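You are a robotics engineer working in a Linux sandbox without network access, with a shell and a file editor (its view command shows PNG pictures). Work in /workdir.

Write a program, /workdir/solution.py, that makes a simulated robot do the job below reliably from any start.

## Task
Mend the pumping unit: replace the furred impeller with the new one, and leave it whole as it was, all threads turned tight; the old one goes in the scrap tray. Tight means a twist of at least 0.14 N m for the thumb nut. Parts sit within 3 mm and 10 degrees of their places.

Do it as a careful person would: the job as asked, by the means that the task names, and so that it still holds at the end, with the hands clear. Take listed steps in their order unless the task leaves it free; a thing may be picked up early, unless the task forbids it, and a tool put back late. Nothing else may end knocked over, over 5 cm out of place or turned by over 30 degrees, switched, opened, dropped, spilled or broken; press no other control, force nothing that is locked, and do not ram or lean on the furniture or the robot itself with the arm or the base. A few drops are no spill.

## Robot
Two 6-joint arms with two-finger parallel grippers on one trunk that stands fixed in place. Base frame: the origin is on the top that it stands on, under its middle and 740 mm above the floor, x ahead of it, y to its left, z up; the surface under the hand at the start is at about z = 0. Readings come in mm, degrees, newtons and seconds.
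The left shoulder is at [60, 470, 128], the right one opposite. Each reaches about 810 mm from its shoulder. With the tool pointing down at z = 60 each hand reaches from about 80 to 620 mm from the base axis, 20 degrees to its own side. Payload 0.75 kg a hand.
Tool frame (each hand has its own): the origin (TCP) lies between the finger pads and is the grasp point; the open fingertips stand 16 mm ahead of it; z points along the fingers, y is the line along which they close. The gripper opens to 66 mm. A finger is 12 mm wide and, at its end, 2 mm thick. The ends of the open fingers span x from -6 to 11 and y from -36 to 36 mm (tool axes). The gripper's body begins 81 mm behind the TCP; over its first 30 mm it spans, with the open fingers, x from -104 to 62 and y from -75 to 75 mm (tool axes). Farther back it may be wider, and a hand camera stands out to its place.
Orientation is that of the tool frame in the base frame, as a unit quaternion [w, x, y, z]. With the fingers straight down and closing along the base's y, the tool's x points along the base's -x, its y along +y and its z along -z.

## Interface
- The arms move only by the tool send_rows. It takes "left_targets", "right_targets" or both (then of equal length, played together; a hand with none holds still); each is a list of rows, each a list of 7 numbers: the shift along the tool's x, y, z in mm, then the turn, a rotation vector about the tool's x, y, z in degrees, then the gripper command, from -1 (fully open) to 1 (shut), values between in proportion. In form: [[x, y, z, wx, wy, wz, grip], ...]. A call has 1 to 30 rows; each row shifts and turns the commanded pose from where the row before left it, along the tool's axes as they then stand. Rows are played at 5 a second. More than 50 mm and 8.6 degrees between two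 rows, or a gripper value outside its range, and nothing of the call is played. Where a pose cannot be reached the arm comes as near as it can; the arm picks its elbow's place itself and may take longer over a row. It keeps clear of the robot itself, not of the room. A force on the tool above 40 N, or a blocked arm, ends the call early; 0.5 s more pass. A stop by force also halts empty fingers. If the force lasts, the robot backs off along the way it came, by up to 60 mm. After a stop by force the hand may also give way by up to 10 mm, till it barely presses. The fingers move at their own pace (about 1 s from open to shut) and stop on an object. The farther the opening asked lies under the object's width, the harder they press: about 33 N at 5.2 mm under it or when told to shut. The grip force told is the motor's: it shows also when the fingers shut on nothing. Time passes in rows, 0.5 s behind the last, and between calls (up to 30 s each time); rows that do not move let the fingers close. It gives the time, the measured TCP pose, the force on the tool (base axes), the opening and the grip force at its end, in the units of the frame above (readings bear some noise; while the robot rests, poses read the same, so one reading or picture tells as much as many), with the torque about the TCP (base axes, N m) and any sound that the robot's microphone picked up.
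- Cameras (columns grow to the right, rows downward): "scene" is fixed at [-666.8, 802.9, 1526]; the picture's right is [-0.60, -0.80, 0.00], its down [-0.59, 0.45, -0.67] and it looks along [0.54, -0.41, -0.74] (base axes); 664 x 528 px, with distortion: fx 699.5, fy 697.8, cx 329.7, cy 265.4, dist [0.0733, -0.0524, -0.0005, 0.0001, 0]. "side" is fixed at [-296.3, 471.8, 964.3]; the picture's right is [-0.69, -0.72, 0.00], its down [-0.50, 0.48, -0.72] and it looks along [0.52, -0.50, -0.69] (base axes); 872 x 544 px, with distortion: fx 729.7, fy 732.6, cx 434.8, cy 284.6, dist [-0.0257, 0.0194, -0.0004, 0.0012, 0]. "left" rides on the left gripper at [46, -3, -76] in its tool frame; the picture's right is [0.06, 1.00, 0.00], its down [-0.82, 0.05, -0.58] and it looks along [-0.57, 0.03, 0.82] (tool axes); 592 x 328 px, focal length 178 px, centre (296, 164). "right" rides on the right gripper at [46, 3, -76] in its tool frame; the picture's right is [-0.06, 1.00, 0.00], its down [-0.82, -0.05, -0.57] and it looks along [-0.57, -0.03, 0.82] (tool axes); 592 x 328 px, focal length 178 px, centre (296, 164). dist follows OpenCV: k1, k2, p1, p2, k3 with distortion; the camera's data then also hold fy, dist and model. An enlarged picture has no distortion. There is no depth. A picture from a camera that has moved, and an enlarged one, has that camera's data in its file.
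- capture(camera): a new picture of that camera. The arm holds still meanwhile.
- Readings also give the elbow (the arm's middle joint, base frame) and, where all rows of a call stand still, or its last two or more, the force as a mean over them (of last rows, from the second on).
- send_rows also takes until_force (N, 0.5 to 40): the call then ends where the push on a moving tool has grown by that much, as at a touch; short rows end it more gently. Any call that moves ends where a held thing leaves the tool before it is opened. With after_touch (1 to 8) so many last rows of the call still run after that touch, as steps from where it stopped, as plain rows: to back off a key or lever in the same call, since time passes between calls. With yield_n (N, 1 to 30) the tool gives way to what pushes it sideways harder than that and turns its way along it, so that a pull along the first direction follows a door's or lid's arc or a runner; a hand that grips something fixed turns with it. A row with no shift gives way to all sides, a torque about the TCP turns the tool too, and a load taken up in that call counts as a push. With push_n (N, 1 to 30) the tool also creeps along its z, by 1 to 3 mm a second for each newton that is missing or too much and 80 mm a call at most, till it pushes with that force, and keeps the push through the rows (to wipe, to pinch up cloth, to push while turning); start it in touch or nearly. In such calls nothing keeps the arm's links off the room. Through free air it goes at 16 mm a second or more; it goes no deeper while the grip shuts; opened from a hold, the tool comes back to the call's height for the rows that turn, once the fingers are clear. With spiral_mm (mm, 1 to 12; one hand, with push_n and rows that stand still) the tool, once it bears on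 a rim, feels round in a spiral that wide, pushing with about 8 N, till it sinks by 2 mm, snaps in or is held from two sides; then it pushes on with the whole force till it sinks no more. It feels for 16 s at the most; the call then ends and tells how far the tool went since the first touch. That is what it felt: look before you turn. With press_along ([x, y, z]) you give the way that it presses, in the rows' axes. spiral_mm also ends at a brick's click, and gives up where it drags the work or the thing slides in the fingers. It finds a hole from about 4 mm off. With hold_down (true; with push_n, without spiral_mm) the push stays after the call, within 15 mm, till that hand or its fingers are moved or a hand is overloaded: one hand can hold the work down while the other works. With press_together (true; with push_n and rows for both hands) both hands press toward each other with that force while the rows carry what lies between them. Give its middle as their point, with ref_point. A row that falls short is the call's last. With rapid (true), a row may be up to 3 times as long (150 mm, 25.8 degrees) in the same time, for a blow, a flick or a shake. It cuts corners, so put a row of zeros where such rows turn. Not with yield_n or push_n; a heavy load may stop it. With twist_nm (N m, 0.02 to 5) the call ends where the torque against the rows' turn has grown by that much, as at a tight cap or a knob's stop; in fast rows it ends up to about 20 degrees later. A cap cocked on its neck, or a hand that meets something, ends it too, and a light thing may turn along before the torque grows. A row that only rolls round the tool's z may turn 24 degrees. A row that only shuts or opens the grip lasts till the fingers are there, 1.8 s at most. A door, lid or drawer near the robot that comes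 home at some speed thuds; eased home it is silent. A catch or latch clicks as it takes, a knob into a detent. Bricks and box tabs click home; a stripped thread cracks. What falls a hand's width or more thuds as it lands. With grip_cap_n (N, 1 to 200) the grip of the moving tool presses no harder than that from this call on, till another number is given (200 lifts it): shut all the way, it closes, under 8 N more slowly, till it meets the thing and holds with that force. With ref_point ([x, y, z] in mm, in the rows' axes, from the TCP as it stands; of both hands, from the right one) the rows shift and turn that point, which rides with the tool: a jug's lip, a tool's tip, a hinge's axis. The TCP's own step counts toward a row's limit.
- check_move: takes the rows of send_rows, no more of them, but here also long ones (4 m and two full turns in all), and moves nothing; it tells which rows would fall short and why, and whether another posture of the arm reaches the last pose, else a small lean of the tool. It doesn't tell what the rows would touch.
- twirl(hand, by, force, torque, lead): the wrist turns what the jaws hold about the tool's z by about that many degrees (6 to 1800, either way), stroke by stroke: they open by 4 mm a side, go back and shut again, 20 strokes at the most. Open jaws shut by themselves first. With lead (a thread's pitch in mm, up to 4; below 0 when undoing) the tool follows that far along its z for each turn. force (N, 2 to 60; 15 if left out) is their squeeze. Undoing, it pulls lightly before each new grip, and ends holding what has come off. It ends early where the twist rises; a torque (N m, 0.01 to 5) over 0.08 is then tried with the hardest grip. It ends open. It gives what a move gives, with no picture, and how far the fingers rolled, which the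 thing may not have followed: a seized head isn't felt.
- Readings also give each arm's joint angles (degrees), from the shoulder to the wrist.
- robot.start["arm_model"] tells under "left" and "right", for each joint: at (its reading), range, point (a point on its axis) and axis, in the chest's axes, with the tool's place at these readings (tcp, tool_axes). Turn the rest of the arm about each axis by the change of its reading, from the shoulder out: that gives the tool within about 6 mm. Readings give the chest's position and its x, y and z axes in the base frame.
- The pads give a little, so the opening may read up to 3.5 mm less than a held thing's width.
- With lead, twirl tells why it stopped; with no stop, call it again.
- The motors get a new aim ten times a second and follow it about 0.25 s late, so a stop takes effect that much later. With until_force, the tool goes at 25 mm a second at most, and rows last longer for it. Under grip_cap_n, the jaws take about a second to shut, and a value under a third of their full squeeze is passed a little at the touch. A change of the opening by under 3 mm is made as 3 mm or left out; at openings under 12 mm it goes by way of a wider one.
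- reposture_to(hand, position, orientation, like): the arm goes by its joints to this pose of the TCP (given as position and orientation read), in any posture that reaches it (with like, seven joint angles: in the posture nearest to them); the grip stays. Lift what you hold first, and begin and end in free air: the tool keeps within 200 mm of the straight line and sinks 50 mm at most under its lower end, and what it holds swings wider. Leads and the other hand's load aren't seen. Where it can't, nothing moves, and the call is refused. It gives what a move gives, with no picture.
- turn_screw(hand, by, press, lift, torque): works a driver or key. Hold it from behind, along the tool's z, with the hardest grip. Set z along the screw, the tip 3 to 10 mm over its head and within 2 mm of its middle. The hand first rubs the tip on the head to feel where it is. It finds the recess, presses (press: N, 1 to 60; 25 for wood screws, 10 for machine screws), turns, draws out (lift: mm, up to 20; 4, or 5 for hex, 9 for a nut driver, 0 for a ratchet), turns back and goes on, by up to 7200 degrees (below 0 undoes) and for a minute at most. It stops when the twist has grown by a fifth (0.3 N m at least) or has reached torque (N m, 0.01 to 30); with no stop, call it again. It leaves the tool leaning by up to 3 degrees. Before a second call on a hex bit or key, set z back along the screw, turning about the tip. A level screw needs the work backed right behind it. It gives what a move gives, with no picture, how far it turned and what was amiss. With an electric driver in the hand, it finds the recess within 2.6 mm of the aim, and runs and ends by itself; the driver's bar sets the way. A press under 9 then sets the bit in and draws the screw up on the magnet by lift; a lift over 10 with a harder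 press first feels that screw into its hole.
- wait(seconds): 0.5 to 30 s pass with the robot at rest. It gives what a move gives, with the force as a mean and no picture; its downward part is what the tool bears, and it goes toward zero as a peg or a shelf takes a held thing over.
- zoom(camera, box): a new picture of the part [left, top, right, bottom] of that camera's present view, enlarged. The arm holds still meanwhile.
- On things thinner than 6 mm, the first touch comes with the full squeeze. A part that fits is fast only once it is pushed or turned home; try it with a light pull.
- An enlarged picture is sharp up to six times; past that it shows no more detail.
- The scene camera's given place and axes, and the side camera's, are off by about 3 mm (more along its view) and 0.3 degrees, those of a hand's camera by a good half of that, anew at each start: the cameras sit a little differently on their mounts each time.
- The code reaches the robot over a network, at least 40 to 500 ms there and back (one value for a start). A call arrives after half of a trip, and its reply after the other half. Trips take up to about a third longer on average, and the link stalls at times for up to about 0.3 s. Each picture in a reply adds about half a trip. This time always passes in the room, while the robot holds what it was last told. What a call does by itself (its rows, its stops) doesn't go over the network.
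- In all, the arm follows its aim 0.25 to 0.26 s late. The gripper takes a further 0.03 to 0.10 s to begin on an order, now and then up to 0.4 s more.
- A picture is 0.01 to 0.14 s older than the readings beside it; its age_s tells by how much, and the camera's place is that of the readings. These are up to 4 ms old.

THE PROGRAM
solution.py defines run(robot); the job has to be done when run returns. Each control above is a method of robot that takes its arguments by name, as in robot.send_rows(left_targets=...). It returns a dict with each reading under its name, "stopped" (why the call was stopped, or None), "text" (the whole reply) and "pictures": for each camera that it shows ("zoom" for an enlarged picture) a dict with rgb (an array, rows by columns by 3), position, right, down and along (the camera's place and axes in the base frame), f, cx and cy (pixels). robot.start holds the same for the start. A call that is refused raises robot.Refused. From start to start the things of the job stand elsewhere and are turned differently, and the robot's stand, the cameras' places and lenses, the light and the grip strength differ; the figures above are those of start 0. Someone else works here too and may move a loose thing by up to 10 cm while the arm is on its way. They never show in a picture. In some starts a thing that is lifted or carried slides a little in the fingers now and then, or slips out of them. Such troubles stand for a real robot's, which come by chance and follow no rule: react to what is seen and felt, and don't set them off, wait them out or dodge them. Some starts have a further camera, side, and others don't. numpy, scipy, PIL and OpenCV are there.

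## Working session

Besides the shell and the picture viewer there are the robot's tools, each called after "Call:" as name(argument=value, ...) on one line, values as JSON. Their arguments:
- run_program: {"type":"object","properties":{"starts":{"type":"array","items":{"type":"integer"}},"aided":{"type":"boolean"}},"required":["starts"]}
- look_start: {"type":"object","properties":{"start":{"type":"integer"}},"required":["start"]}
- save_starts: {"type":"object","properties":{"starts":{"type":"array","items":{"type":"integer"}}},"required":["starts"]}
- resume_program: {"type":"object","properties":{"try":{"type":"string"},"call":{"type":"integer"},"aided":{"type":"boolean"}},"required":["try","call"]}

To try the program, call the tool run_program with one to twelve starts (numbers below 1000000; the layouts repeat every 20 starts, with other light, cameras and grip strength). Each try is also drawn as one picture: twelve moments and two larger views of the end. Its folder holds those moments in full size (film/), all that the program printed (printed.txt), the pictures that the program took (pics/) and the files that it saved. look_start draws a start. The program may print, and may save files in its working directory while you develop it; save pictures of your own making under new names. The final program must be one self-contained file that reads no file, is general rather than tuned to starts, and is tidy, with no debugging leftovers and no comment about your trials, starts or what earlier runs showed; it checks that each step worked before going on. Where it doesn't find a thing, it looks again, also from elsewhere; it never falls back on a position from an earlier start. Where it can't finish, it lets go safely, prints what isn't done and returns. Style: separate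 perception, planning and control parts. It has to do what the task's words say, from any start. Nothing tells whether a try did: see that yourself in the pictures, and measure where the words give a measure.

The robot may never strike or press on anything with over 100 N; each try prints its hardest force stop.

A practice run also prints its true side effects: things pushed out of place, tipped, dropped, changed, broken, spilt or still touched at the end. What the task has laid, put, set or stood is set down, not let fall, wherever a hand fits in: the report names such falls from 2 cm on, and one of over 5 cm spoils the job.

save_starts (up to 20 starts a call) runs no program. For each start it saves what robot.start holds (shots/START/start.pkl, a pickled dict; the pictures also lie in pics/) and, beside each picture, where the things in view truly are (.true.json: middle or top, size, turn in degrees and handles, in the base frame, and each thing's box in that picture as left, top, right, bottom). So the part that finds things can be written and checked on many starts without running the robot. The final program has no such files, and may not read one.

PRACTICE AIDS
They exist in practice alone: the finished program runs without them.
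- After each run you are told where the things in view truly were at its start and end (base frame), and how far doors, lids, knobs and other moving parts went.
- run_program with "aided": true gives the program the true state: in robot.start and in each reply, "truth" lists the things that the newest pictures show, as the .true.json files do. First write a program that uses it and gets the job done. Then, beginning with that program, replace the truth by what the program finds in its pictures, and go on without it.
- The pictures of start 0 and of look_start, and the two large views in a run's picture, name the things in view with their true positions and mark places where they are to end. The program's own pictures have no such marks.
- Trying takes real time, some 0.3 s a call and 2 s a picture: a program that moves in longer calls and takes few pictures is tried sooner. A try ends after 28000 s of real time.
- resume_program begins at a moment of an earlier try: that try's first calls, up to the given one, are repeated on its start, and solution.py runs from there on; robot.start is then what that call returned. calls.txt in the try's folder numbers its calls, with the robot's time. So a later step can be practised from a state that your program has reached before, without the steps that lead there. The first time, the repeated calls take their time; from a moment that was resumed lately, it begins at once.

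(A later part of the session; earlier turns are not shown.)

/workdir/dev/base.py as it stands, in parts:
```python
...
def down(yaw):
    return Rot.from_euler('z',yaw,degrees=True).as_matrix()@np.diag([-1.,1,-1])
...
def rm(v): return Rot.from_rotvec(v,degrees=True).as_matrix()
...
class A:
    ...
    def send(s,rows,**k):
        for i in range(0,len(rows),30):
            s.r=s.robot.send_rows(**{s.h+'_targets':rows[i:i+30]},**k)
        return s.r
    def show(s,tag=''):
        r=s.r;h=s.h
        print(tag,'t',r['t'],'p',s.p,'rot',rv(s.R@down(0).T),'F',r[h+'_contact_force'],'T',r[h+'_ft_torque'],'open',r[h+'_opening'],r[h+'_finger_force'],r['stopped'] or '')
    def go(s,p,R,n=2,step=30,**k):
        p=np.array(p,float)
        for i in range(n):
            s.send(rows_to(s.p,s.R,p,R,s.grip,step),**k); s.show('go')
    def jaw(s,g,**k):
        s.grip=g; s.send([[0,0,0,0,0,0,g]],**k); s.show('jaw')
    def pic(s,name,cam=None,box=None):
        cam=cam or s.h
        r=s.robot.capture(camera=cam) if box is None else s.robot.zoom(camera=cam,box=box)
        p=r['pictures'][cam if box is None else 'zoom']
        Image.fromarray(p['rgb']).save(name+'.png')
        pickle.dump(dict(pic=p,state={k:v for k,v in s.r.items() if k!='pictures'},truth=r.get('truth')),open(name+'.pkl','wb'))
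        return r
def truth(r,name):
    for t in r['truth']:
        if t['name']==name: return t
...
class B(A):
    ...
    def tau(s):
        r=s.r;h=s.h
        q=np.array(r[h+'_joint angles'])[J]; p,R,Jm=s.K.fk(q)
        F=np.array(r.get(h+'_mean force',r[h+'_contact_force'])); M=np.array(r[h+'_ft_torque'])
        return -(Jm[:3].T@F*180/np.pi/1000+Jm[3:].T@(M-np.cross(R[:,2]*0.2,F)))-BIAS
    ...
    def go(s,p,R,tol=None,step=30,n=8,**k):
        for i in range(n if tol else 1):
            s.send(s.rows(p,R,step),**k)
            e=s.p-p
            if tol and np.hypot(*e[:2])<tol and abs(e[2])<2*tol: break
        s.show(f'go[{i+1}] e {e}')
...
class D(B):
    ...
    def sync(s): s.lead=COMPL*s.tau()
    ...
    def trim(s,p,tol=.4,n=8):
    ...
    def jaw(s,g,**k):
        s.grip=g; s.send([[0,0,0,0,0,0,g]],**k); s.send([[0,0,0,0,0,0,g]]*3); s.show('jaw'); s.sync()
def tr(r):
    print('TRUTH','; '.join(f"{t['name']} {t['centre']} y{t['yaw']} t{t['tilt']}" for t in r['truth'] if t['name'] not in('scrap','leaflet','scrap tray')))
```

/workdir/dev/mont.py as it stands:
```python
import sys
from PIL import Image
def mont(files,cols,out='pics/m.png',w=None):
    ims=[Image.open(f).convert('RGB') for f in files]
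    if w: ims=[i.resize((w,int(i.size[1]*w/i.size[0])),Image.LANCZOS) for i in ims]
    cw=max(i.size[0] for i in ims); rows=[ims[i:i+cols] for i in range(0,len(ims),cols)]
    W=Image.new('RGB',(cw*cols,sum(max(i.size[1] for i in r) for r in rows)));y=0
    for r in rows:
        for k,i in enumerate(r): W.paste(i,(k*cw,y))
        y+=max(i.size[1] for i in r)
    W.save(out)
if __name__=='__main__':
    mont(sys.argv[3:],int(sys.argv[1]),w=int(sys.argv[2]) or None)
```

View /workdir/pics/m.png

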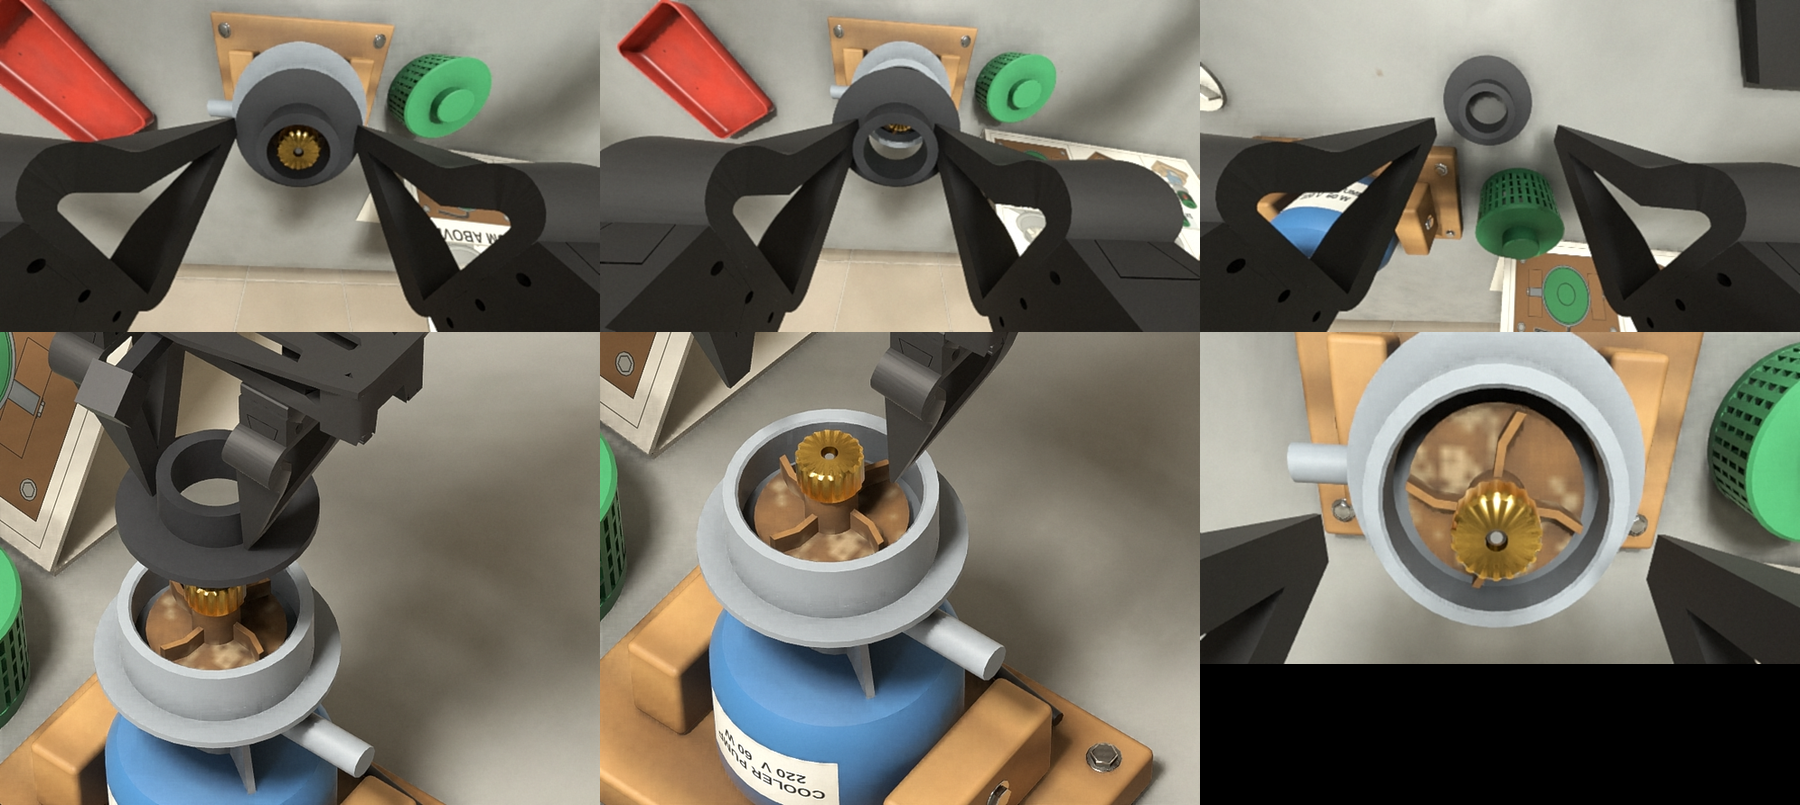

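```bash
cd /workdir; cat >> dev/base.py <<'E'
def brief(r):
    return ' | '.join(l for l in r['text'].split('\n') if not l.startswith(('right_','left_','chest','t:')))
E
cat > dev/e9.py <<'E'
def run(robot):
    a=D(robot,'left')
    R=rm([-.8,0,.7])@down(0); X,Y=297,98
    a.jaw(-.1)
    a.go([X,Y,180],R,step=5); a.trim([X,Y])
    tr(a.pic('d0',box=[236,100,356,190]))
    for i in range(8):
        a.r=robot.twirl(hand='left',by=-360,lead=-1,force=20); a.show('tw'); print(brief(a.r))
        tr(a.pic(f'd{i+1}',box=[236,100,356,190]))
        if a.r['left_finger_force']>3: break
    a.pic('ds','scene',box=[270,230,370,330])
E
cat dev/base.py dev/e9.py > solution.py
```

```text
(no output)
```

Call:
resume_program(try="012_start9", call=50, aided=true)

```text
start 9: the program ran to its end; ended at 506 s after 27 calls; force stops 0; side effects: cp nut is still touched; picture: runs/013_start9/film.png
truly, at the start (base frame, mm): new impeller middle [187.0, -16.0, 11.0], turned -19.0 degrees; inlet cover middle [300.0, 100.0, 166.0], turned -90.0 degrees; strainer middle [300.0, 100.0, 168.0], turned -90.0 degrees; scrap top [322.0, -190.0, 4.0], turned -61.0 degrees; leaflet middle [489.0, 454.0, 133.0], turned -95.0 degrees; scrap tray middle [322.0, -190.0, 13.0], turned -61.0 degrees
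truly, at the end (base frame, mm): new impeller middle [187.0, -16.0, 11.0], turned -19.0 degrees; thumb nut middle [300.0, 100.0, 175.0], turned -48.0 degrees; inlet cover middle [192.0, 225.0, 12.0], turned -90.0 degrees; strainer middle [300.0, 260.0, 34.0], turned -90.0 degrees; furred impeller middle [300.0, 100.0, 152.0], turned -90.0 degrees; scrap top [322.0, -190.0, 4.0], turned -61.0 degrees; scrap tray middle [322.0, -190.0, 13.0], turned -61.0 degrees; leaflet middle [489.0, 454.0, 133.0], turned -95.0 degrees
300.0, 100.0, 171.0] y122.0 t0; inlet cover [192.0, 225.0, 12.0] y-90.0 t0; strainer [300.0, 260.0, 34.0] y-90.0 t0; furred impeller [300.0, 100.0, 152.0] y-90.0 t0
tw t 260.6 p [299.7  99.  184. ] rot [-0.13  0.51 90.16] F [3.4, -5.2, 2.9] T [0.18, 0.22, 0.02] open 33.1 0.0 
fingers rolled: -316.0 | strokes: 6
TRUTH new impeller [187.0, -16.0, 11.0] y-19.0 t0; thumb nut [300.0, 100.0, 171.0] y76.0 t0; inlet cover [192.0, 225.0, 12.0] y-90.0 t0; strainer [300.0, 260.0, 34.0] y-90.0 t0; furred impeller [300.0, 100.0, 152.0] y-90.0 t0
tw t 293.5 p [299.7  97.7 183.8] rot [-0.13  0.38 89.51] F [3.3, -5.3, 2.5] T [0.16, 0.22, 0.02] open 33.1 0.1 
fingers rolled: -360.0 | strokes: 3
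TRUTH new impeller [187.0, -16.0, 11.0] y-19.0 t0; thumb nut [300.0, 100.0, 172.0] y76.0 t0; inlet cover [192.0, 225.0, 12.0] y-90.0 t0; strainer [300.0, 260.0, 34.0] y-90.0 t0; furred impeller [300.0, 100.0, 152.0] y-90.0 t0
tw t 355.2 p [299.7  98.  184.6] rot [ 0.38  0.25 88.87] F [3.3, -5.0, 2.9] T [0.18, 0.19, 0.02] open 33.1 0.0 
fingers rolled: -360.0 | strokes: 6
TRUTH new impeller [187.0, -16.0, 11.0] y-19.0 t0; thumb nut [300.0, 100.0, 173.0] y76.0 t0; inlet cover [192.0, 225.0, 12.0] y-90.0 t0; strainer [300.0, 260.0, 34.0] y-90.0 t0; furred impeller [300.0, 100.0, 152.0] y-90.0 t0
tw t 397.8 p [299.9  98.9 185.1] rot [ 0.63  0.38 86.67] F [3.9, -5.0, 3.4] T [0.18, 0.21, -0.02] open 32.8 0.1 
fingers rolled: -360.0 | strokes: 4
TRUTH new impeller [187.0, -16.0, 11.0] y-19.0 t0; thumb nut [300.0, 100.0, 174.0] y76.0 t0; inlet cover [192.0, 225.0, 12.0] y-90.0 t0; strainer [300.0, 260.0, 34.0] y-90.0 t0; furred impeller [300.0, 100.0, 152.0] y-90.0 t0
tw t 449.6 p [299.7  98.3 188.1] rot [ 0.63  0.25 85.22] F [-0.3, 1.2, 0.7] T [0.09, 0.11, 0.01] open 53.4 0.1 
fingers rolled: -360.0 | strokes: 4
TRUTH new impeller [187.0, -16.0, 11.0] y-19.0 t0; thumb nut [300.0, 100.0, 174.0] y83.0 t0; inlet cover [192.0, 225.0, 12.0] y-90.0 t0; strainer [300.0, 260.0, 34.0] y-90.0 t0; furred impeller [300.0, 100.0, 152.0] y-90.0 t0
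tw t 504.7 p [300.2  97.6 191.5] rot [  0.53  -0.26 104.7 ] F [-0.9, 0.6, -0.6] T [-0.13, 0.02, -0.04] open 20.7 18.5 the arm has no room for the strokes
fingers rolled: -233.0 | strokes: 6 | stopped: the arm has no room for the strokes
TRUTH new impeller [187.0, -16.0, 11.0] y-19.0 t0; thumb nut [300.0, 100.0, 175.0] y-48.0 t0; inlet cover [192.0, 225.0, 12.0] y-90.0 t0; strainer [300.0, 260.0, 34.0] y-90.0 t0; furred impeller [300.0, 100.0, 152.0] y-90.0 t0
```

```bash
cd /workdir; head -14 runs/013_start9/printed.txt | cut -c1-170; python3 dev/mont.py 3 500 runs/013_start9/{d0,d1,d4,d7,d8,ds}.png; tail -28 runs/013_start9/calls.txt | tr '\n' ';'
```

```text
jaw t 83.9 p [296.7  97.6 213.7] rot [-0.46  0.46  0.46] F [5.3, -8.5, 3.5] T [0.14, 0.17, 0.0] open 35.9 0.0 
go e [ 0.1 -1.3 -0.6] [-0.23 -0.   -0.24] t 86.9 p [297.1  96.7 179.4] rot [-1.03  0.    0.46] F [5.4, -8.1, 2.6] T [0.19, 0.2, 0.01] open 35.9 0.0 
trim [-0.1  1.3] [ 0.1 -0.5] [-0.4 -0.4] [-0.5  0. ] [-0.5 -0.2] [-0.4 -0.3] [-0.1 -0.3] t 97.9 p [297.1  98.3 180.3] rot [-0.8  -0.11  0.69] F [3.7, -4.4, 0.8] T [-0.04,
TRUTH new impeller [187.0, -16.0, 11.0] y-19.0 t0; thumb nut [300.0, 100.0, 169.0] y-90.0 t0; inlet cover [192.0, 225.0, 12.0] y-90.0 t0; strainer [300.0, 260.0, 34.0] y-
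tw t 162.1 p [299.7  98.  187.6] rot [-1.15  0.64 91.7 ] F [1.1, -1.5, 2.7] T [0.16, 0.2, 0.04] open 65.9 0.2 
fingers rolled: -254.0 | strokes: 4
TRUTH new impeller [187.0, -16.0, 11.0] y-19.0 t0; thumb nut [300.0, 100.0, 170.0] y118.0 t0; inlet cover [192.0, 225.0, 12.0] y-90.0 t0; strainer [300.0, 260.0, 34.0] y-
tw t 196.1 p [299.7  99.8 184.7] rot [-1.02  0.38 90.65] F [4.1, -5.6, 2.8] T [0.2, 0.21, -0.01] open 33.5 0.1 
fingers rolled: -360.0 | strokes: 3
TRUTH new impeller [187.0, -16.0, 11.0] y-19.0 t0; thumb nut [300.0, 100.0, 171.0] y122.0 t0; inlet cover [192.0, 225.0, 12.0] y-90.0 t0; strainer [300.0, 260.0, 34.0] y-
tw t 260.6 p [299.7  99.  184. ] rot [-0.13  0.51 90.16] F [3.4, -5.2, 2.9] T [0.18, 0.22, 0.02] open 33.1 0.0 
fingers rolled: -316.0 | strokes: 6
TRUTH new impeller [187.0, -16.0, 11.0] y-19.0 t0; thumb nut [300.0, 100.0, 171.0] y76.0 t0; inlet cover [192.0, 225.0, 12.0] y-90.0 t0; strainer [300.0, 260.0, 34.0] y-9
tw t 293.5 p [299.7  97.7 183.8] rot [-0.13  0.38 89.51] F [3.3, -5.3, 2.5] T [0.16, 0.22, 0.02] open 33.1 0.1 
50 80.3 s zoom;51 82.5 s send_rows;52 83.9 s send_rows;53 86.9 s send_rows;54 88.8 s send_rows;55 90.6 s send_rows;56 92.4 s send_rows;57 94.2 s send_rows;58 96.1 s send_rows;59 97.9 s send_rows;60 98.2 s zoom;61 162.1 s twirl;62 162.5 s zoom;63 196.1 s twirl;64 196.4 s zoom;65 260.6 s twirl;66 260.9 s zoom;67 293.5 s twirl;68 293.8 s zoom;69 355.2 s twirl;70 355.6 s zoom;71 397.8 s twirl;72 398.1 s zoom;73 449.6 s twirl;74 449.8 s zoom;75 504.7 s twirl;76 505.0 s zoom;77 505.6 s zoom;
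```

View /workdir/pics/m.png

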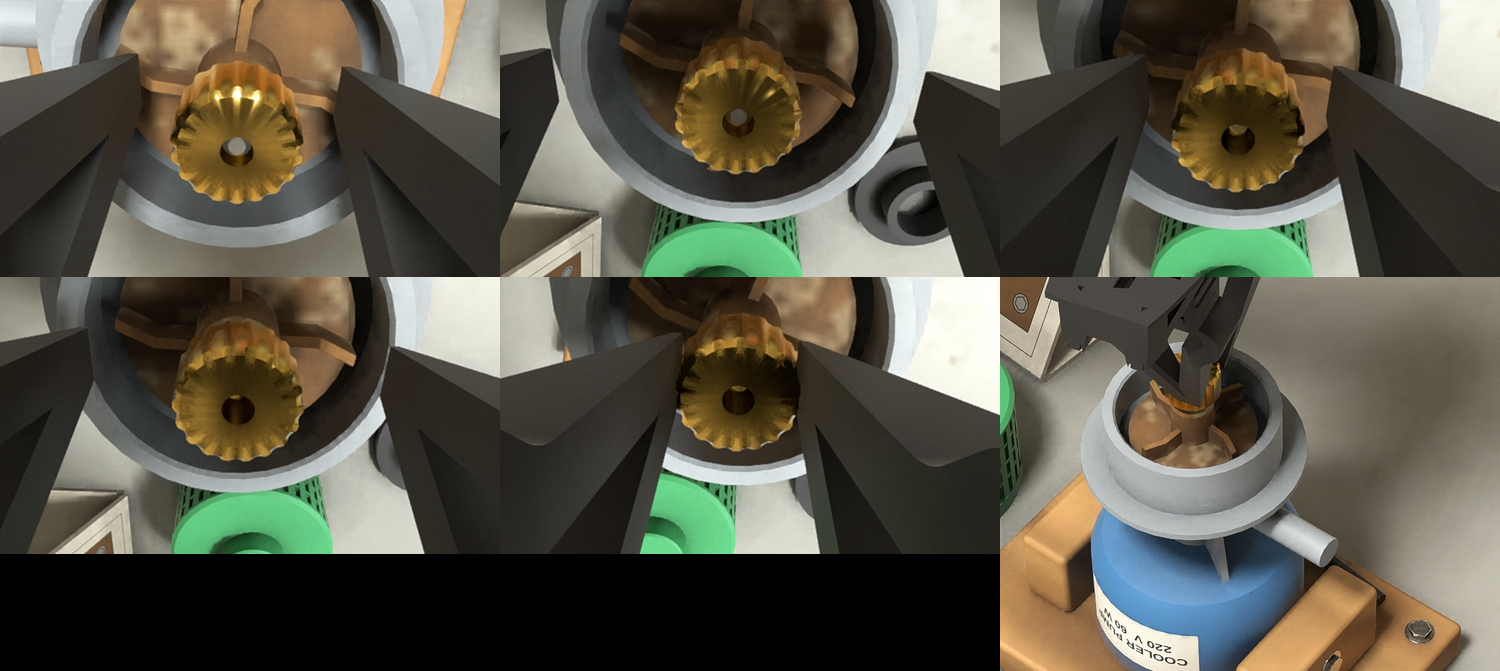

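```bash
cd /workdir; cat >> dev/base.py <<'E'
def roll(a,deg,step=24,**k):
    n=int(np.ceil(abs(deg)/step)); a.send([[0,0,0,0,0,deg/n,a.grip]]*n,**k)
def nutz(r):
    t=truth(r,'thumb nut'); return t and (t['centre'],t['yaw'],t['tilt'],t['foot_top_z'])
E
cat > dev/e10.py <<'E'
def run(robot):
    a=D(robot,'left')
    X,Y=297,98
    q6=lambda: a.r['left_joint angles'][6]
    roll(a,q6()+160); a.show('back'); print(q6())
    a.jaw(1,grip_cap_n=25)
    for i in range(8):
        roll(a,-1); a.show('r')
    for i in range(14):
        roll(a,q6()-160); a.show('turn'); a.sync()
        p=a.p; R=a.R
        if i>=5:
            a.go(p+[0,0,2.5],R,step=1)
            print(i,'pull',a.p-p,nutz(a.pic(f'e{i}',box=[236,100,356,190])))
            if a.p[2]-p[2]>1.8: break
            a.go(p,R,step=1)
        a.grip=0.0; a.send([[0,0,0,0,0,0,a.grip]])
        roll(a,q6()+160); a.show('back'); a.sync()
        a.go([a.p[0],a.p[1],180.3+(i+1)*.71],a.R)
        a.jaw(1)
    a.go(a.p+[0,0,10],a.R,step=1);print(nutz(a.pic('ee',box=[236,100,356,190])))
    a.pic('ds','scene',box=[270,230,370,330])
E
cat dev/base.py dev/e10.py > solution.py
```

```text
(no output)
```

Call:
resume_program(try="013_start9", call=60, aided=true)

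```text
start 9: the program ran to its end; ended at 212 s after 56 calls; force stops 0; side effects: cp nut is still touched; picture: runs/014_start9/film.png
truly, at the start (base frame, mm): new impeller middle [187.0, -16.0, 11.0], turned -19.0 degrees; inlet cover middle [300.0, 100.0, 166.0], turned -90.0 degrees; strainer middle [300.0, 100.0, 168.0], turned -90.0 degrees; scrap top [322.0, -190.0, 4.0], turned -61.0 degrees; leaflet middle [489.0, 454.0, 133.0], turned -95.0 degrees; scrap tray middle [322.0, -190.0, 13.0], turned -61.0 degrees
truly, at the end (base frame, mm): new impeller middle [187.0, -16.0, 11.0], turned -19.0 degrees; thumb nut middle [297.0, 96.0, 189.0], turned -7.0 degrees; inlet cover middle [192.0, 225.0, 12.0], turned -90.0 degrees; strainer middle [300.0, 260.0, 34.0], turned -90.0 degrees; furred impeller middle [300.0, 100.0, 152.0], turned -90.0 degrees; scrap top [322.0, -190.0, 4.0], turned -61.0 degrees; scrap tray middle [322.0, -190.0, 13.0], turned -61.0 degrees; leaflet middle [489.0, 454.0, 133.0], turned -95.0 degrees
0.3 24.6 
turn t 156.7 p [299.1 100.7 182.2] rot [ -0.92   0.   102.18] F [4.7, -2.7, 2.2] T [-0.12, -0.21, -0.03] open 20.3 23.0 
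back t 161.9 p [295.7 100.1 181.1] rot [ -0.15   0.6  143.64] F [2.8, -2.1, -0.8] T [-0.19, -0.09, -0.02] open 33.1 0.0 
go e [ 0.3  -1.    0.46] [-0.18 -0.19 -0.83] t 164.0 p [296.   99.1 183.6] rot [ -0.45   0.75 142.8 ] F [-1.9, 2.9, -4.6] T [-0.27, -0.09, 0.01] open 33.1 0.0 
jaw t 167.1 p [297.4 100.3 183.8] rot [ -0.75   0.6  142.8 ] F [3.8, -2.9, 0.1] T [0.2, 0.04, 0.03] open 20.3 23.5 
turn t 170.7 p [299.2 100.8 184.5] rot [ -0.92   0.26 102.02] F [2.8, -0.8, 1.1] T [-0.05, -0.34, -0.03] open 20.3 22.3 
back t 175.9 p [295.4  98.6 185.1] rot [ -0.6    0.91 143.27] F [4.4, -6.3, 1.3] T [0.22, 0.15, 0.0] open 33.1 0.1 
go e [-0.2   0.5   0.55] [ 0.11 -0.04 -0.72] t 178.0 p [295.2  99.1 184.4] rot [ -0.6    0.75 142.55] F [3.6, -6.1, 2.4] T [0.16, 0.24, 0.01] open 33.1 0.1 
jaw t 181.3 p [297.2 100.6 183.9] rot [ -0.6   0.6 142.8] F [2.4, -1.0, 0.0] T [0.18, -0.04, -0.03] open 20.3 23.4 
turn t 184.9 p [299.2 100.9 184.5] rot [ -1.18   0.13 102.09] F [3.3, -3.0, 3.6] T [-0.06, -0.33, -0.01] open 20.3 23.0 
go e [ 0.   0.  -2.4] [0.14 0.18 0.82] t 187.2 p [299.2 100.9 184.6] rot [ -0.92   0.13 102.91] F [-3.2, 9.9, -16.0] T [-0.28, -0.24, -0.02] open 20.3 22.9 
5 pull [0.  0.  0.1] ([300.0, 100.0, 174.0], 29.0, 0, [167.0, 180.0])
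go e [-0.1  0.   0. ] [-0.02  0.16  0.25] t 189.8 p [299.1 100.9 184.5] rot [ -1.05   0.26 102.34] F [6.2, -6.9, 15.1] T [0.38, 0.08, 0.07] open 20.3 23.1 
back t 195.3 p [294.6 100.5 178.1] rot [  0.3    0.3  143.17] F [-1.8, 3.2, -0.8] T [-0.16, -0.12, -0.02] open 33.1 0.0 
go e [ 0.4  -1.   -0.46] [-0.04 -0.11 -0.62] t 197.3 p [295.   99.5 184.1] rot [  0.15   0.3  142.55] F [-2.5, 5.4, -2.8] T [-0.25, -0.09, 0.01] open 33.1 0.0 
jaw t 200.3 p [296.8 100.7 184.3] rot [ -0.15   0.   142.55] F [1.4, 1.8, -0.5] T [-0.03, -0.02, 0.03] open 20.3 23.5 
turn t 204.0 p [299.1 100.9 184.4] rot [ -0.13  -0.13 102.09] F [4.1, -2.8, 3.0] T [-0.22, -0.23, 0.01] open 20.3 23.0 
go e [-0.1 -0.1  0.9] [-0.   -0.    0.66] t 206.2 p [299.  100.8 187.8] rot [ -0.13  -0.13 102.75] F [-2.4, 8.2, -5.9] T [-0.16, -0.09, -0.04] open 20.3 22.9 
6 pull [-0.1 -0.1  3.4] ([300.0, 99.0, 177.0], -6.0, 0, [171.0, 184.0])
go e [-2.4 -3.   0.8] [-0.32 -0.04 -0.25] t 210.5 p [296.6  97.8 198.6] rot [ -0.39   0.13 102.5 ] F [-1.8, 4.2, -5.1] T [-0.21, -0.17, -0.02] open 20.3 22.7 
([297.0, 96.0, 188.0], -7.0, 0, [182.0, 195.0])
```

```bash
cd /workdir; cut -c1-150 runs/014_start9/printed.txt | sed 's/ t [0-9.]* / /'| head -75 | grep -v '^jaw'
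```

```text
back p [296.1  99.  180.8] rot [ -0.15   0.6  143.38] F [2.1, -3.4, -0.2] T [0.06, -0.03, 0.02] open 35.9 0.0 
-159.2
r p [297.4 100.2 181. ] rot [ -0.45   0.45 142.91] F [3.7, -3.4, -0.3] T [0.19, 0.03, -0.22] open 21.1 23.3 
r p [297.3 100.2 181. ] rot [ -0.45   0.45 143.78] F [3.8, -4.2, -0.3] T [0.21, 0.04, -0.23] open 21.1 23.2 
r p [297.3 100.2 181. ] rot [ -0.46   0.46 144.98] F [3.3, -3.0, -0.4] T [0.2, 0.05, -0.18] open 21.1 23.7 
r p [297.2 100.1 181. ] rot [ -0.46   0.46 146.17] F [3.8, -0.6, 0.4] T [0.02, -0.05, -0.14] open 21.1 23.1 
r p [297.1 100.1 181.1] rot [ -0.46   0.46 147.23] F [2.6, -1.3, 0.3] T [0.05, -0.04, -0.21] open 21.1 23.6 
r p [297.1 100.1 181.1] rot [ -0.46   0.46 147.95] F [3.2, -1.9, -0.4] T [0.12, -0.02, -0.19] open 21.1 23.0 
r p [297.  100.1 181.1] rot [ -0.46   0.46 149.26] F [3.6, -3.9, 0.1] T [0.21, 0.0, -0.17] open 21.1 22.6 
r p [297.  100.  181.1] rot [ -0.47   0.47 150.09] F [4.0, -3.0, -0.1] T [0.21, 0.05, -0.12] open 21.1 23.8 
turn p [298.8 101.2 182.1] rot [ -0.53   0.   102.91] F [1.8, -0.4, 0.2] T [-0.18, -0.31, -0.03] open 20.3 20.9 
back p [295.5  99.2 181.7] rot [ -0.45   0.76 143.38] F [5.9, -8.4, 2.7] T [0.21, 0.21, 0.0] open 33.1 0.0 
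go e [-0.3   0.1  -1.01] [ 0.   -0.   -0.47] p [295.2  99.3 180. ] rot [ -0.45   0.75 142.91] F [3.5, -4.6, 0.2] T [0.13, 0.14, 0.03] open 33.
turn p [299.1 101.7 181.4] rot [ -0.39   0.   102.09] F [2.7, -1.2, 0.5] T [-0.24, -0.34, -0.01] open 20.3 22.0 
back p [295.   99.3 180.9] rot [ -0.15   0.6  143.38] F [4.4, -4.6, 1.3] T [0.23, 0.07, -0.03] open 33.1 0.1 
go e [0.4  0.   0.78] [-0.04 -0.11 -0.47] p [295.4  99.3 182.5] rot [ -0.3    0.6  142.91] F [-1.7, 2.5, -3.7] T [-0.25, -0.16, 0.03] open 33.
turn p [299.4 101.  183.6] rot [ -0.53   0.26 102.18] F [0.2, 3.4, -0.4] T [-0.14, -0.15, -0.02] open 20.3 23.4 
back p [296.   98.8 184.1] rot [ -0.45   0.76 143.38] F [0.0, 0.2, -1.8] T [0.13, -0.03, 0.0] open 33.1 0.1 
go e [-0.3   0.5  -0.83] [ 0.15  0.07 -0.58] p [295.7  99.3 181.6] rot [ -0.3   0.6 142.8] F [4.0, -5.6, 2.7] T [0.17, 0.19, -0.02] open 33.1 
turn p [299.1 100.7 182.2] rot [ -0.92   0.   102.18] F [4.7, -2.7, 2.2] T [-0.12, -0.21, -0.03] open 20.3 23.0 
back p [295.7 100.1 181.1] rot [ -0.15   0.6  143.64] F [2.8, -2.1, -0.8] T [-0.19, -0.09, -0.02] open 33.1 0.0 
go e [ 0.3  -1.    0.46] [-0.18 -0.19 -0.83] p [296.   99.1 183.6] rot [ -0.45   0.75 142.8 ] F [-1.9, 2.9, -4.6] T [-0.27, -0.09, 0.01] open 
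turn p [299.2 100.8 184.5] rot [ -0.92   0.26 102.02] F [2.8, -0.8, 1.1] T [-0.05, -0.34, -0.03] open 20.3 22.3 
back p [295.4  98.6 185.1] rot [ -0.6    0.91 143.27] F [4.4, -6.3, 1.3] T [0.22, 0.15, 0.0] open 33.1 0.1 
go e [-0.2   0.5   0.55] [ 0.11 -0.04 -0.72] p [295.2  99.1 184.4] rot [ -0.6    0.75 142.55] F [3.6, -6.1, 2.4] T [0.16, 0.24, 0.01] open 33.
turn p [299.2 100.9 184.5] rot [ -1.18   0.13 102.09] F [3.3, -3.0, 3.6] T [-0.06, -0.33, -0.01] open 20.3 23.0 
go e [ 0.   0.  -2.4] [0.14 0.18 0.82] p [299.2 100.9 184.6] rot [ -0.92   0.13 102.91] F [-3.2, 9.9, -16.0] T [-0.28, -0.24, -0.02] open 20.3
5 pull [0.  0.  0.1] ([300.0, 100.0, 174.0], 29.0, 0, [167.0, 180.0])
go e [-0.1  0.   0. ] [-0.02  0.16  0.25] p [299.1 100.9 184.5] rot [ -1.05   0.26 102.34] F [6.2, -6.9, 15.1] T [0.38, 0.08, 0.07] open 20.3 
back p [294.6 100.5 178.1] rot [  0.3    0.3  143.17] F [-1.8, 3.2, -0.8] T [-0.16, -0.12, -0.02] open 33.1 0.0 
go e [ 0.4  -1.   -0.46] [-0.04 -0.11 -0.62] p [295.   99.5 184.1] rot [  0.15   0.3  142.55] F [-2.5, 5.4, -2.8] T [-0.25, -0.09, 0.01] open 
turn p [299.1 100.9 184.4] rot [ -0.13  -0.13 102.09] F [4.1, -2.8, 3.0] T [-0.22, -0.23, 0.01] open 20.3 23.0 
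go e [-0.1 -0.1  0.9] [-0.   -0.    0.66] p [299.  100.8 187.8] rot [ -0.13  -0.13 102.75] F [-2.4, 8.2, -5.9] T [-0.16, -0.09, -0.04] open 20
6 pull [-0.1 -0.1  3.4] ([300.0, 99.0, 177.0], -6.0, 0, [171.0, 184.0])
go e [-2.4 -3.   0.8] [-0.32 -0.04 -0.25] p [296.6  97.8 198.6] rot [ -0.39   0.13 102.5 ] F [-1.8, 4.2, -5.1] T [-0.21, -0.17, -0.02] open 20
([297.0, 96.0, 188.0], -7.0, 0, [182.0, 195.0])
```

```bash
cd /workdir; cat > dev/e11.py <<'E'
def run(robot):
    a=D(robot,'left')
    X,Y=297,98.5
    R=rm([-.8,0,.7])@down(0)
    a.go([X,Y,250],a.R); a.go([X,Y,250],R)
    a.pic('f0',box=[236,100,356,190])
    a.go([120,200,250],R); a.go([120,200,40],R); a.go([120,200,8],R,step=2,until_force=6)
    a.jaw(-.1); a.go([120,200,60],R); tr(a.pic('f1',box=[236,60,356,150]))
    a.go([120,200,250],R); a.go([X,Y,250],R); a.go([X,Y,200],R); a.trim([X,Y])
    a.pic('f2',box=[226,70,366,180]); a.pic('f2s','scene',box=[290,245,350,300])
    a.go([X,Y,168],R,step=4); a.trim([X,Y]); a.pic('f3',box=[226,90,366,200])
    a.jaw(1,grip_cap_n=20)
    for i in range(5):
        a.go(a.p+[0,0,4],a.R,step=1); tr(robot.zoom(camera='left',box=[226,90,366,200]))
    a.go([X,Y,210],R,step=5)
    a.pic('f4',box=[226,50,366,190])
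    a.go([X,Y,250],R); a.go([200,-40,250],R)
    a.pic('f5s','scene',box=[290,245,350,300])
E
cat dev/base.py dev/e11.py > solution.py; tail -1 runs/014_start9/calls.txt
```

```text
116 211.5 s zoom
```

Call:
resume_program(try="014_start9", call=116, aided=true)

```text
start 9: the program crashed; ended at 273 s after 34 calls; force stops 0; side effects: none; picture: runs/015_start9/film.png
truly, at the start (base frame, mm): new impeller middle [187.0, -16.0, 11.0], turned -19.0 degrees; inlet cover middle [300.0, 100.0, 166.0], turned -90.0 degrees; strainer middle [300.0, 100.0, 168.0], turned -90.0 degrees; scrap top [322.0, -190.0, 4.0], turned -61.0 degrees; leaflet middle [489.0, 454.0, 133.0], turned -95.0 degrees; scrap tray middle [322.0, -190.0, 13.0], turned -61.0 degrees
truly, at the end (base frame, mm): new impeller middle [187.0, -16.0, 11.0], turned -19.0 degrees; thumb nut middle [120.0, 203.0, 7.0], turned -109.0 degrees; inlet cover middle [192.0, 225.0, 12.0], turned -90.0 degrees; strainer middle [300.0, 260.0, 34.0], turned -90.0 degrees; furred impeller middle [300.0, 100.0, 153.0], turned -90.0 degrees; scrap top [322.0, -190.0, 4.0], turned -61.0 degrees; scrap tray middle [322.0, -190.0, 13.0], turned -61.0 degrees; leaflet middle [489.0, 454.0, 133.0], turned -95.0 degrees
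] F [-3.8, 5.2, -12.5] T [-0.36, -0.2, 0.03] open 17.2 18.0 
TRUTH new impeller [187.0, -16.0, 11.0] y-19.0 t0; thumb nut [120.0, 203.0, 7.0] y-109.0 t0; inlet cover [192.0, 225.0, 12.0] y-90.0 t0; strainer [300.0, 260.0, 34.0] y-90.0 t0; furred impeller [300.0, 100.0, 153.0] y-90.0 t0
go e [ 0.   0.  -4.1] [ 0.11  0.12 -0.  ] t 264.1 p [296.8  98.7 170.6] rot [0.   0.46 0.8 ] F [-4.1, 3.3, -0.8] T [-0.36, -0.25, -0.01] open 17.2 17.4 
TRUTH new impeller [187.0, -16.0, 11.0] y-19.0 t0; thumb nut [120.0, 203.0, 7.0] y-109.0 t0; inlet cover [192.0, 225.0, 12.0] y-90.0 t0; strainer [300.0, 260.0, 34.0] y-90.0 t0; furred impeller [300.0, 100.0, 153.0] y-90.0 t0
go e [ 0.1 -0.2 -3.9] [ 0.68  0.46 -0.  ] t 267.0 p [296.9  98.5 170.7] rot [0.69 0.92 0.8 ] F [-5.6, 7.3, -10.6] T [-0.36, -0.19, 0.02] open 17.2 18.3 
TRUTH new impeller [187.0, -16.0, 11.0] y-19.0 t0; thumb nut [120.0, 203.0, 7.0] y-109.0 t0; inlet cover [192.0, 225.0, 12.0] y-90.0 t0; strainer [300.0, 260.0, 34.0] y-90.0 t0; furred impeller [300.0, 100.0, 153.0] y-90.0 t1
go e [  0.4   0.8 -17.1] [ 1.71  0.93 -0.02] t 270.1 p [297.4  99.3 192.9] rot [0.92 0.92 0.69] F [3.6, -5.5, 3.5] T [0.19, 0.19, -0.05] open 0.0 9.0 stopped in row 7 (left hand): the held thing left the tool; the commanded pose is now the measured one
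go e [ 0.2 -2.2 -0.6] [-0.12 -0.   -0.01] t 272.6 p [297.2  96.3 249.4] rot [-0.92  0.    0.69] F [-1.4, 3.6, -5.3] T [-0.22, -0.2, -0.01] open 0.0 9.7 
Traceback (most recent call last):
  File "solution.py", line 192, in run
    a.go([X,Y,250],R); a.go([200,-40,250],R)
                       ~~~~^^^^^^^^^^^^^^^^^
  File "solution.py", line 155, in go
    s.play(qs,**k); s.show(f'go e {s.p-p} {rv(s.R@R.T)}')
    ~~~~~~^^^^^^^^
  File "solution.py", line 146, in play
    s.send(out+[[0,0,0,0,0,0,s.grip]]*hold,**k)
    ~~~~~~^^^^^^^^^^^^^^^^^^^^^^^^^^^^^^^^^^^^^
  File "solution.py", line 27, in send
    s.r=s.robot.send_rows(**{s.h+'_targets':rows[i:i+30]},**k)
        ~~~~~~~~~~~~~~~~~^^^^^^^^^^^^^^^^^^^^^^^^^^^^^^^^^^^^^
Refused: row 6 steps farther than a row can; nothing moved
```

```bash
cd /workdir; sed 's/ t [0-9.]* / /; s/new imp[^;]*;//; s/inlet cover[^;]*;//; s/strainer[^;]*;//' runs/015_start9/printed.txt | cut -c1-170|tail -22;  python3 dev/mont.py 3 600 runs/015_start9/{f1,f2,f2s,f3,f4,f5s}.png
```

```text
  File "<frozen runpy>", line 203, in _run_module_as_main
  File "<frozen runpy>", line 88, in _run_code
  File "solution.py", line 192, in run
    a.go([X,Y,250],R); a.go([200,-40,250],R)
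                       ~~~~^^^^^^^^^^^^^^^^^
  File "solution.py", line 155, in go
    s.play(qs,**k); s.show(f'go e {s.p-p} {rv(s.R@R.T)}')
    ~~~~~~^^^^^^^^
  File "solution.py", line 146, in play
    s.send(out+[[0,0,0,0,0,0,s.grip]]*hold,**k)
    ~~~~~~^^^^^^^^^^^^^^^^^^^^^^^^^^^^^^^^^^^^^
  File "solution.py", line 27, in send
    s.r=s.robot.send_rows(**{s.h+'_targets':rows[i:i+30]},**k)
        ~~~~~~~~~~~~~~~~~^^^^^^^^^^^^^^^^^^^^^^^^^^^^^^^^^^^^^
           ~~~~~~~~~~~~^^
Refused: row 6 steps farther than a row can; nothing movedTraceback (most recent call last):
  File "/workdir/dev/mont.py", line 13, in <module>
    mont(sys.argv[3:],int(sys.argv[1]),w=int(sys.argv[2]) or None)
    ~~~~^^^^^^^^^^^^^^^^^^^^^^^^^^^^^^^^^^^^^^^^^^^^^^^^^^^^^^^^^^
  File "/workdir/dev/mont.py", line 4, in mont
    ims=[Image.open(f).convert('RGB') for f in files]
         ~~~~~~~~~~^^^
    fp = builtins.open(filename, "rb")
FileNotFoundError: [Errno 2] No such file or directory: 'runs/015_start9/f5s.png'
```

View /workdir/pics/m.png

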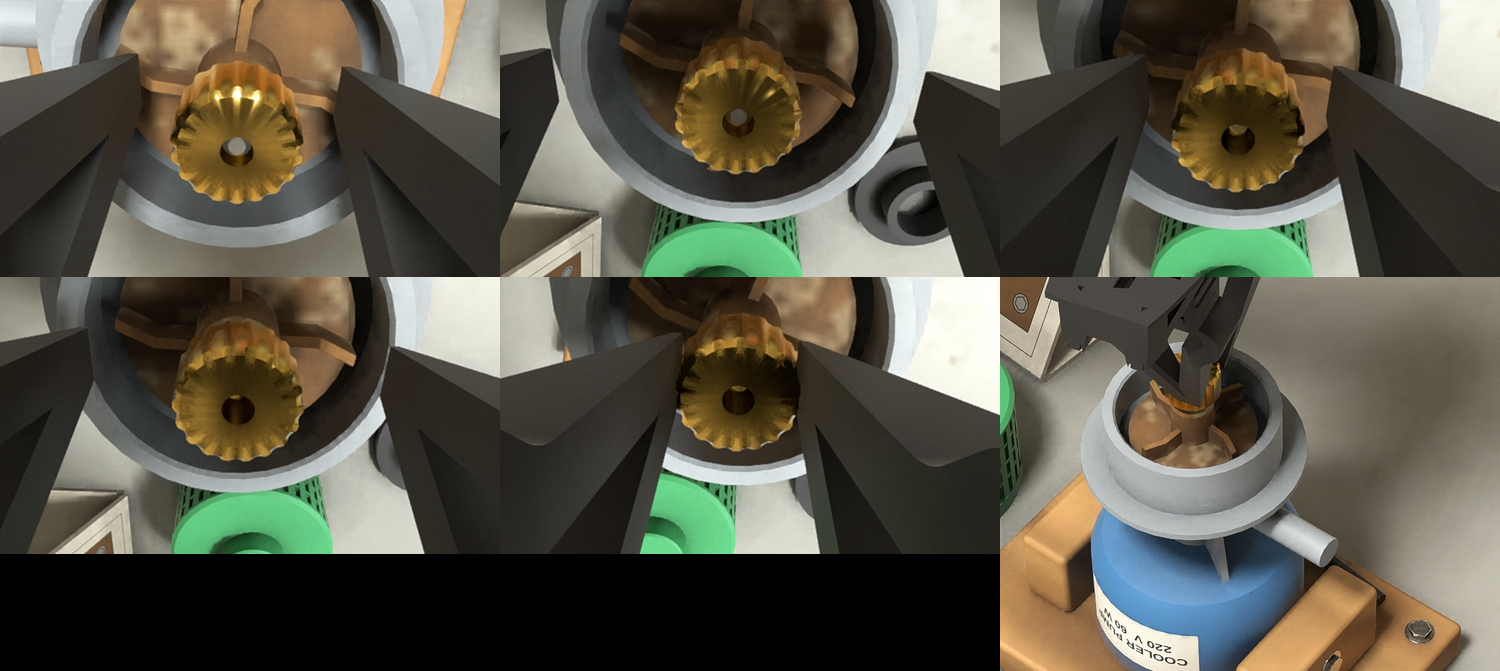

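```bash
cd /workdir; sed 's/ t [0-9.]* / /; s/new imp[^;]*;//; s/inlet cover[^;]*;//; s/strainer[^;]*;//; s/thumb[^;]*;//' runs/015_start9/printed.txt | cut -c1-170| grep -v '^  ' | sed -n 14,27p;  python3 dev/mont.py 3 600 runs/015_start9/{f0,f1,f2,f2s,f3,f4}.png; tail -24 runs/015_start9/calls.txt | tr '\n' ';'
```

```text
trim [-0.3  0.4] [-0.1 -0.1] p [297.1  98.6 170.3] rot [-1.15 -0.11  0.57] F [7.0, -10.7, 5.2] T [0.24, 0.12, -0.04] open 35.9 0.1 
jaw p [296.7  98.9 170.5] rot [-1.15 -0.23  0.8 ] F [0.3, -2.0, 0.3] T [-0.28, -0.13, -0.08] open 17.2 18.1 
go e [ 0.   0.  -3.9] [ 0.23  0.12 -0.  ] p [296.7  98.9 170.6] rot [-0.92 -0.11  0.8 ] F [-3.3, 4.5, -15.0] T [-0.4, -0.14, 0.04] open 17.2 18.1 
TRUTH     furred impeller [300.0, 100.0, 153.0] y-90.0 t1
go e [ 0.  -0.1 -4.1] [ 0.11  0.12 -0.  ] p [296.7  98.8 170.5] rot [-0.8  0.   0.8] F [-1.7, 2.8, -0.2] T [-0.41, -0.26, -0.03] open 17.2 17.9 
TRUTH     furred impeller [300.0, 100.0, 153.0] y-90.0 t0
go e [ 0.1 -0.1 -3.8] [ 0.69  0.35 -0.  ] p [296.8  98.7 170.7] rot [-0.11  0.34  0.8 ] F [-3.8, 5.2, -12.5] T [-0.36, -0.2, 0.03] open 17.2 18.0 
TRUTH     furred impeller [300.0, 100.0, 153.0] y-90.0 t0
go e [ 0.   0.  -4.1] [ 0.11  0.12 -0.  ] p [296.8  98.7 170.6] rot [0.   0.46 0.8 ] F [-4.1, 3.3, -0.8] T [-0.36, -0.25, -0.01] open 17.2 17.4 
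TRUTH     furred impeller [300.0, 100.0, 153.0] y-90.0 t0
go e [ 0.1 -0.2 -3.9] [ 0.68  0.46 -0.  ] p [296.9  98.5 170.7] rot [0.69 0.92 0.8 ] F [-5.6, 7.3, -10.6] T [-0.36, -0.19, 0.02] open 17.2 18.3 
TRUTH     furred impeller [300.0, 100.0, 153.0] y-90.0 t1
go e [  0.4   0.8 -17.1] [ 1.71  0.93 -0.02] p [297.4  99.3 192.9] rot [0.92 0.92 0.69] F [3.6, -5.5, 3.5] T [0.19, 0.19, -0.05] open 0.0 9.0 stopped in row 7 (left hand)
go e [ 0.2 -2.2 -0.6] [-0.12 -0.   -0.01] p [297.2  96.3 249.4] rot [-0.92  0.    0.69] F [-1.4, 3.6, -5.3] T [-0.22, -0.2, -0.01] open 0.0 9.7 
126 234.3 s zoom;127 237.5 s send_rows;128 240.5 s send_rows;129 242.6 s send_rows;130 243.0 s zoom;131 243.6 s zoom;132 247.2 s send_rows;133 249.1 s send_rows;134 249.5 s zoom;135 251.6 s send_rows;136 253.0 s send_rows;137 255.5 s send_rows;138 255.8 s zoom;139 258.4 s send_rows;140 258.6 s zoom;141 261.2 s send_rows;142 261.5 s zoom;143 264.1 s send_rows;144 264.5 s zoom;145 267.0 s send_rows;146 267.3 s zoom;147 270.1 s send_rows;148 270.4 s zoom;149 272.6 s send_rows;
```

View /workdir/pics/m.png

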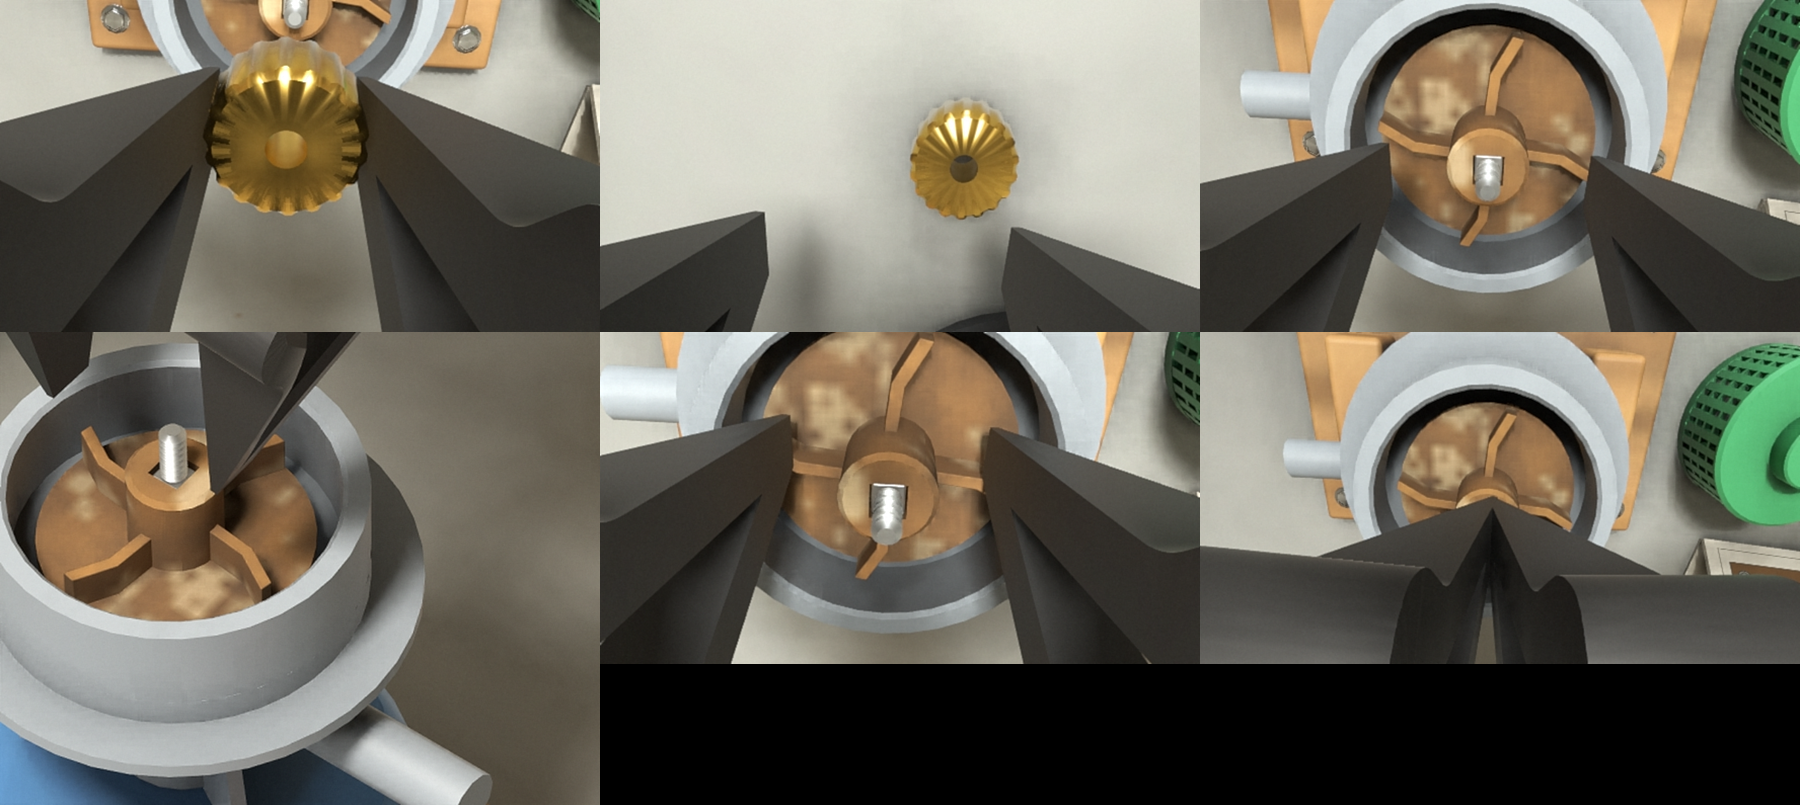

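```bash
cd /workdir; cat > dev/e12.py <<'E'
def run(robot):
    a=D(robot,'left')
    X,Y=297,98.5
    R=rm([-.8,0,.7])@down(40)
    a.jaw(.1)
    a.go([X,Y,190],R); a.trim([X,Y])
    a.go([X,Y,175],R,step=3); a.trim([X,Y]);a.pic('f2',box=[226,90,366,200])
    a.go([X,Y,163],R,step=2); a.trim([X,Y]); a.pic('f3',box=[226,90,366,200])
    a.jaw(1,grip_cap_n=200)
    for i in range(25):
        a.send([[0,0,-1,0,0,0,1]]+[[0,0,0,0,0,0,1]]*3); print(a.p,a.r['left_mean force'],a.tau(),a.r['left_opening'],a.r['left_finger_force'],a.r['stopped'],truth(a.r,'furred impeller'))
    a.sync()
    a.go([X,Y,210],R,step=3)
    tr(a.pic('f4',box=[226,50,366,190]))
    a.go([X,Y,250],R); a.go([200,200,250],R)
    a.pic('f5s','scene',box=[290,245,350,300])
E
cat dev/base.py dev/e12.py > solution.py
```

```text
(no output)
```

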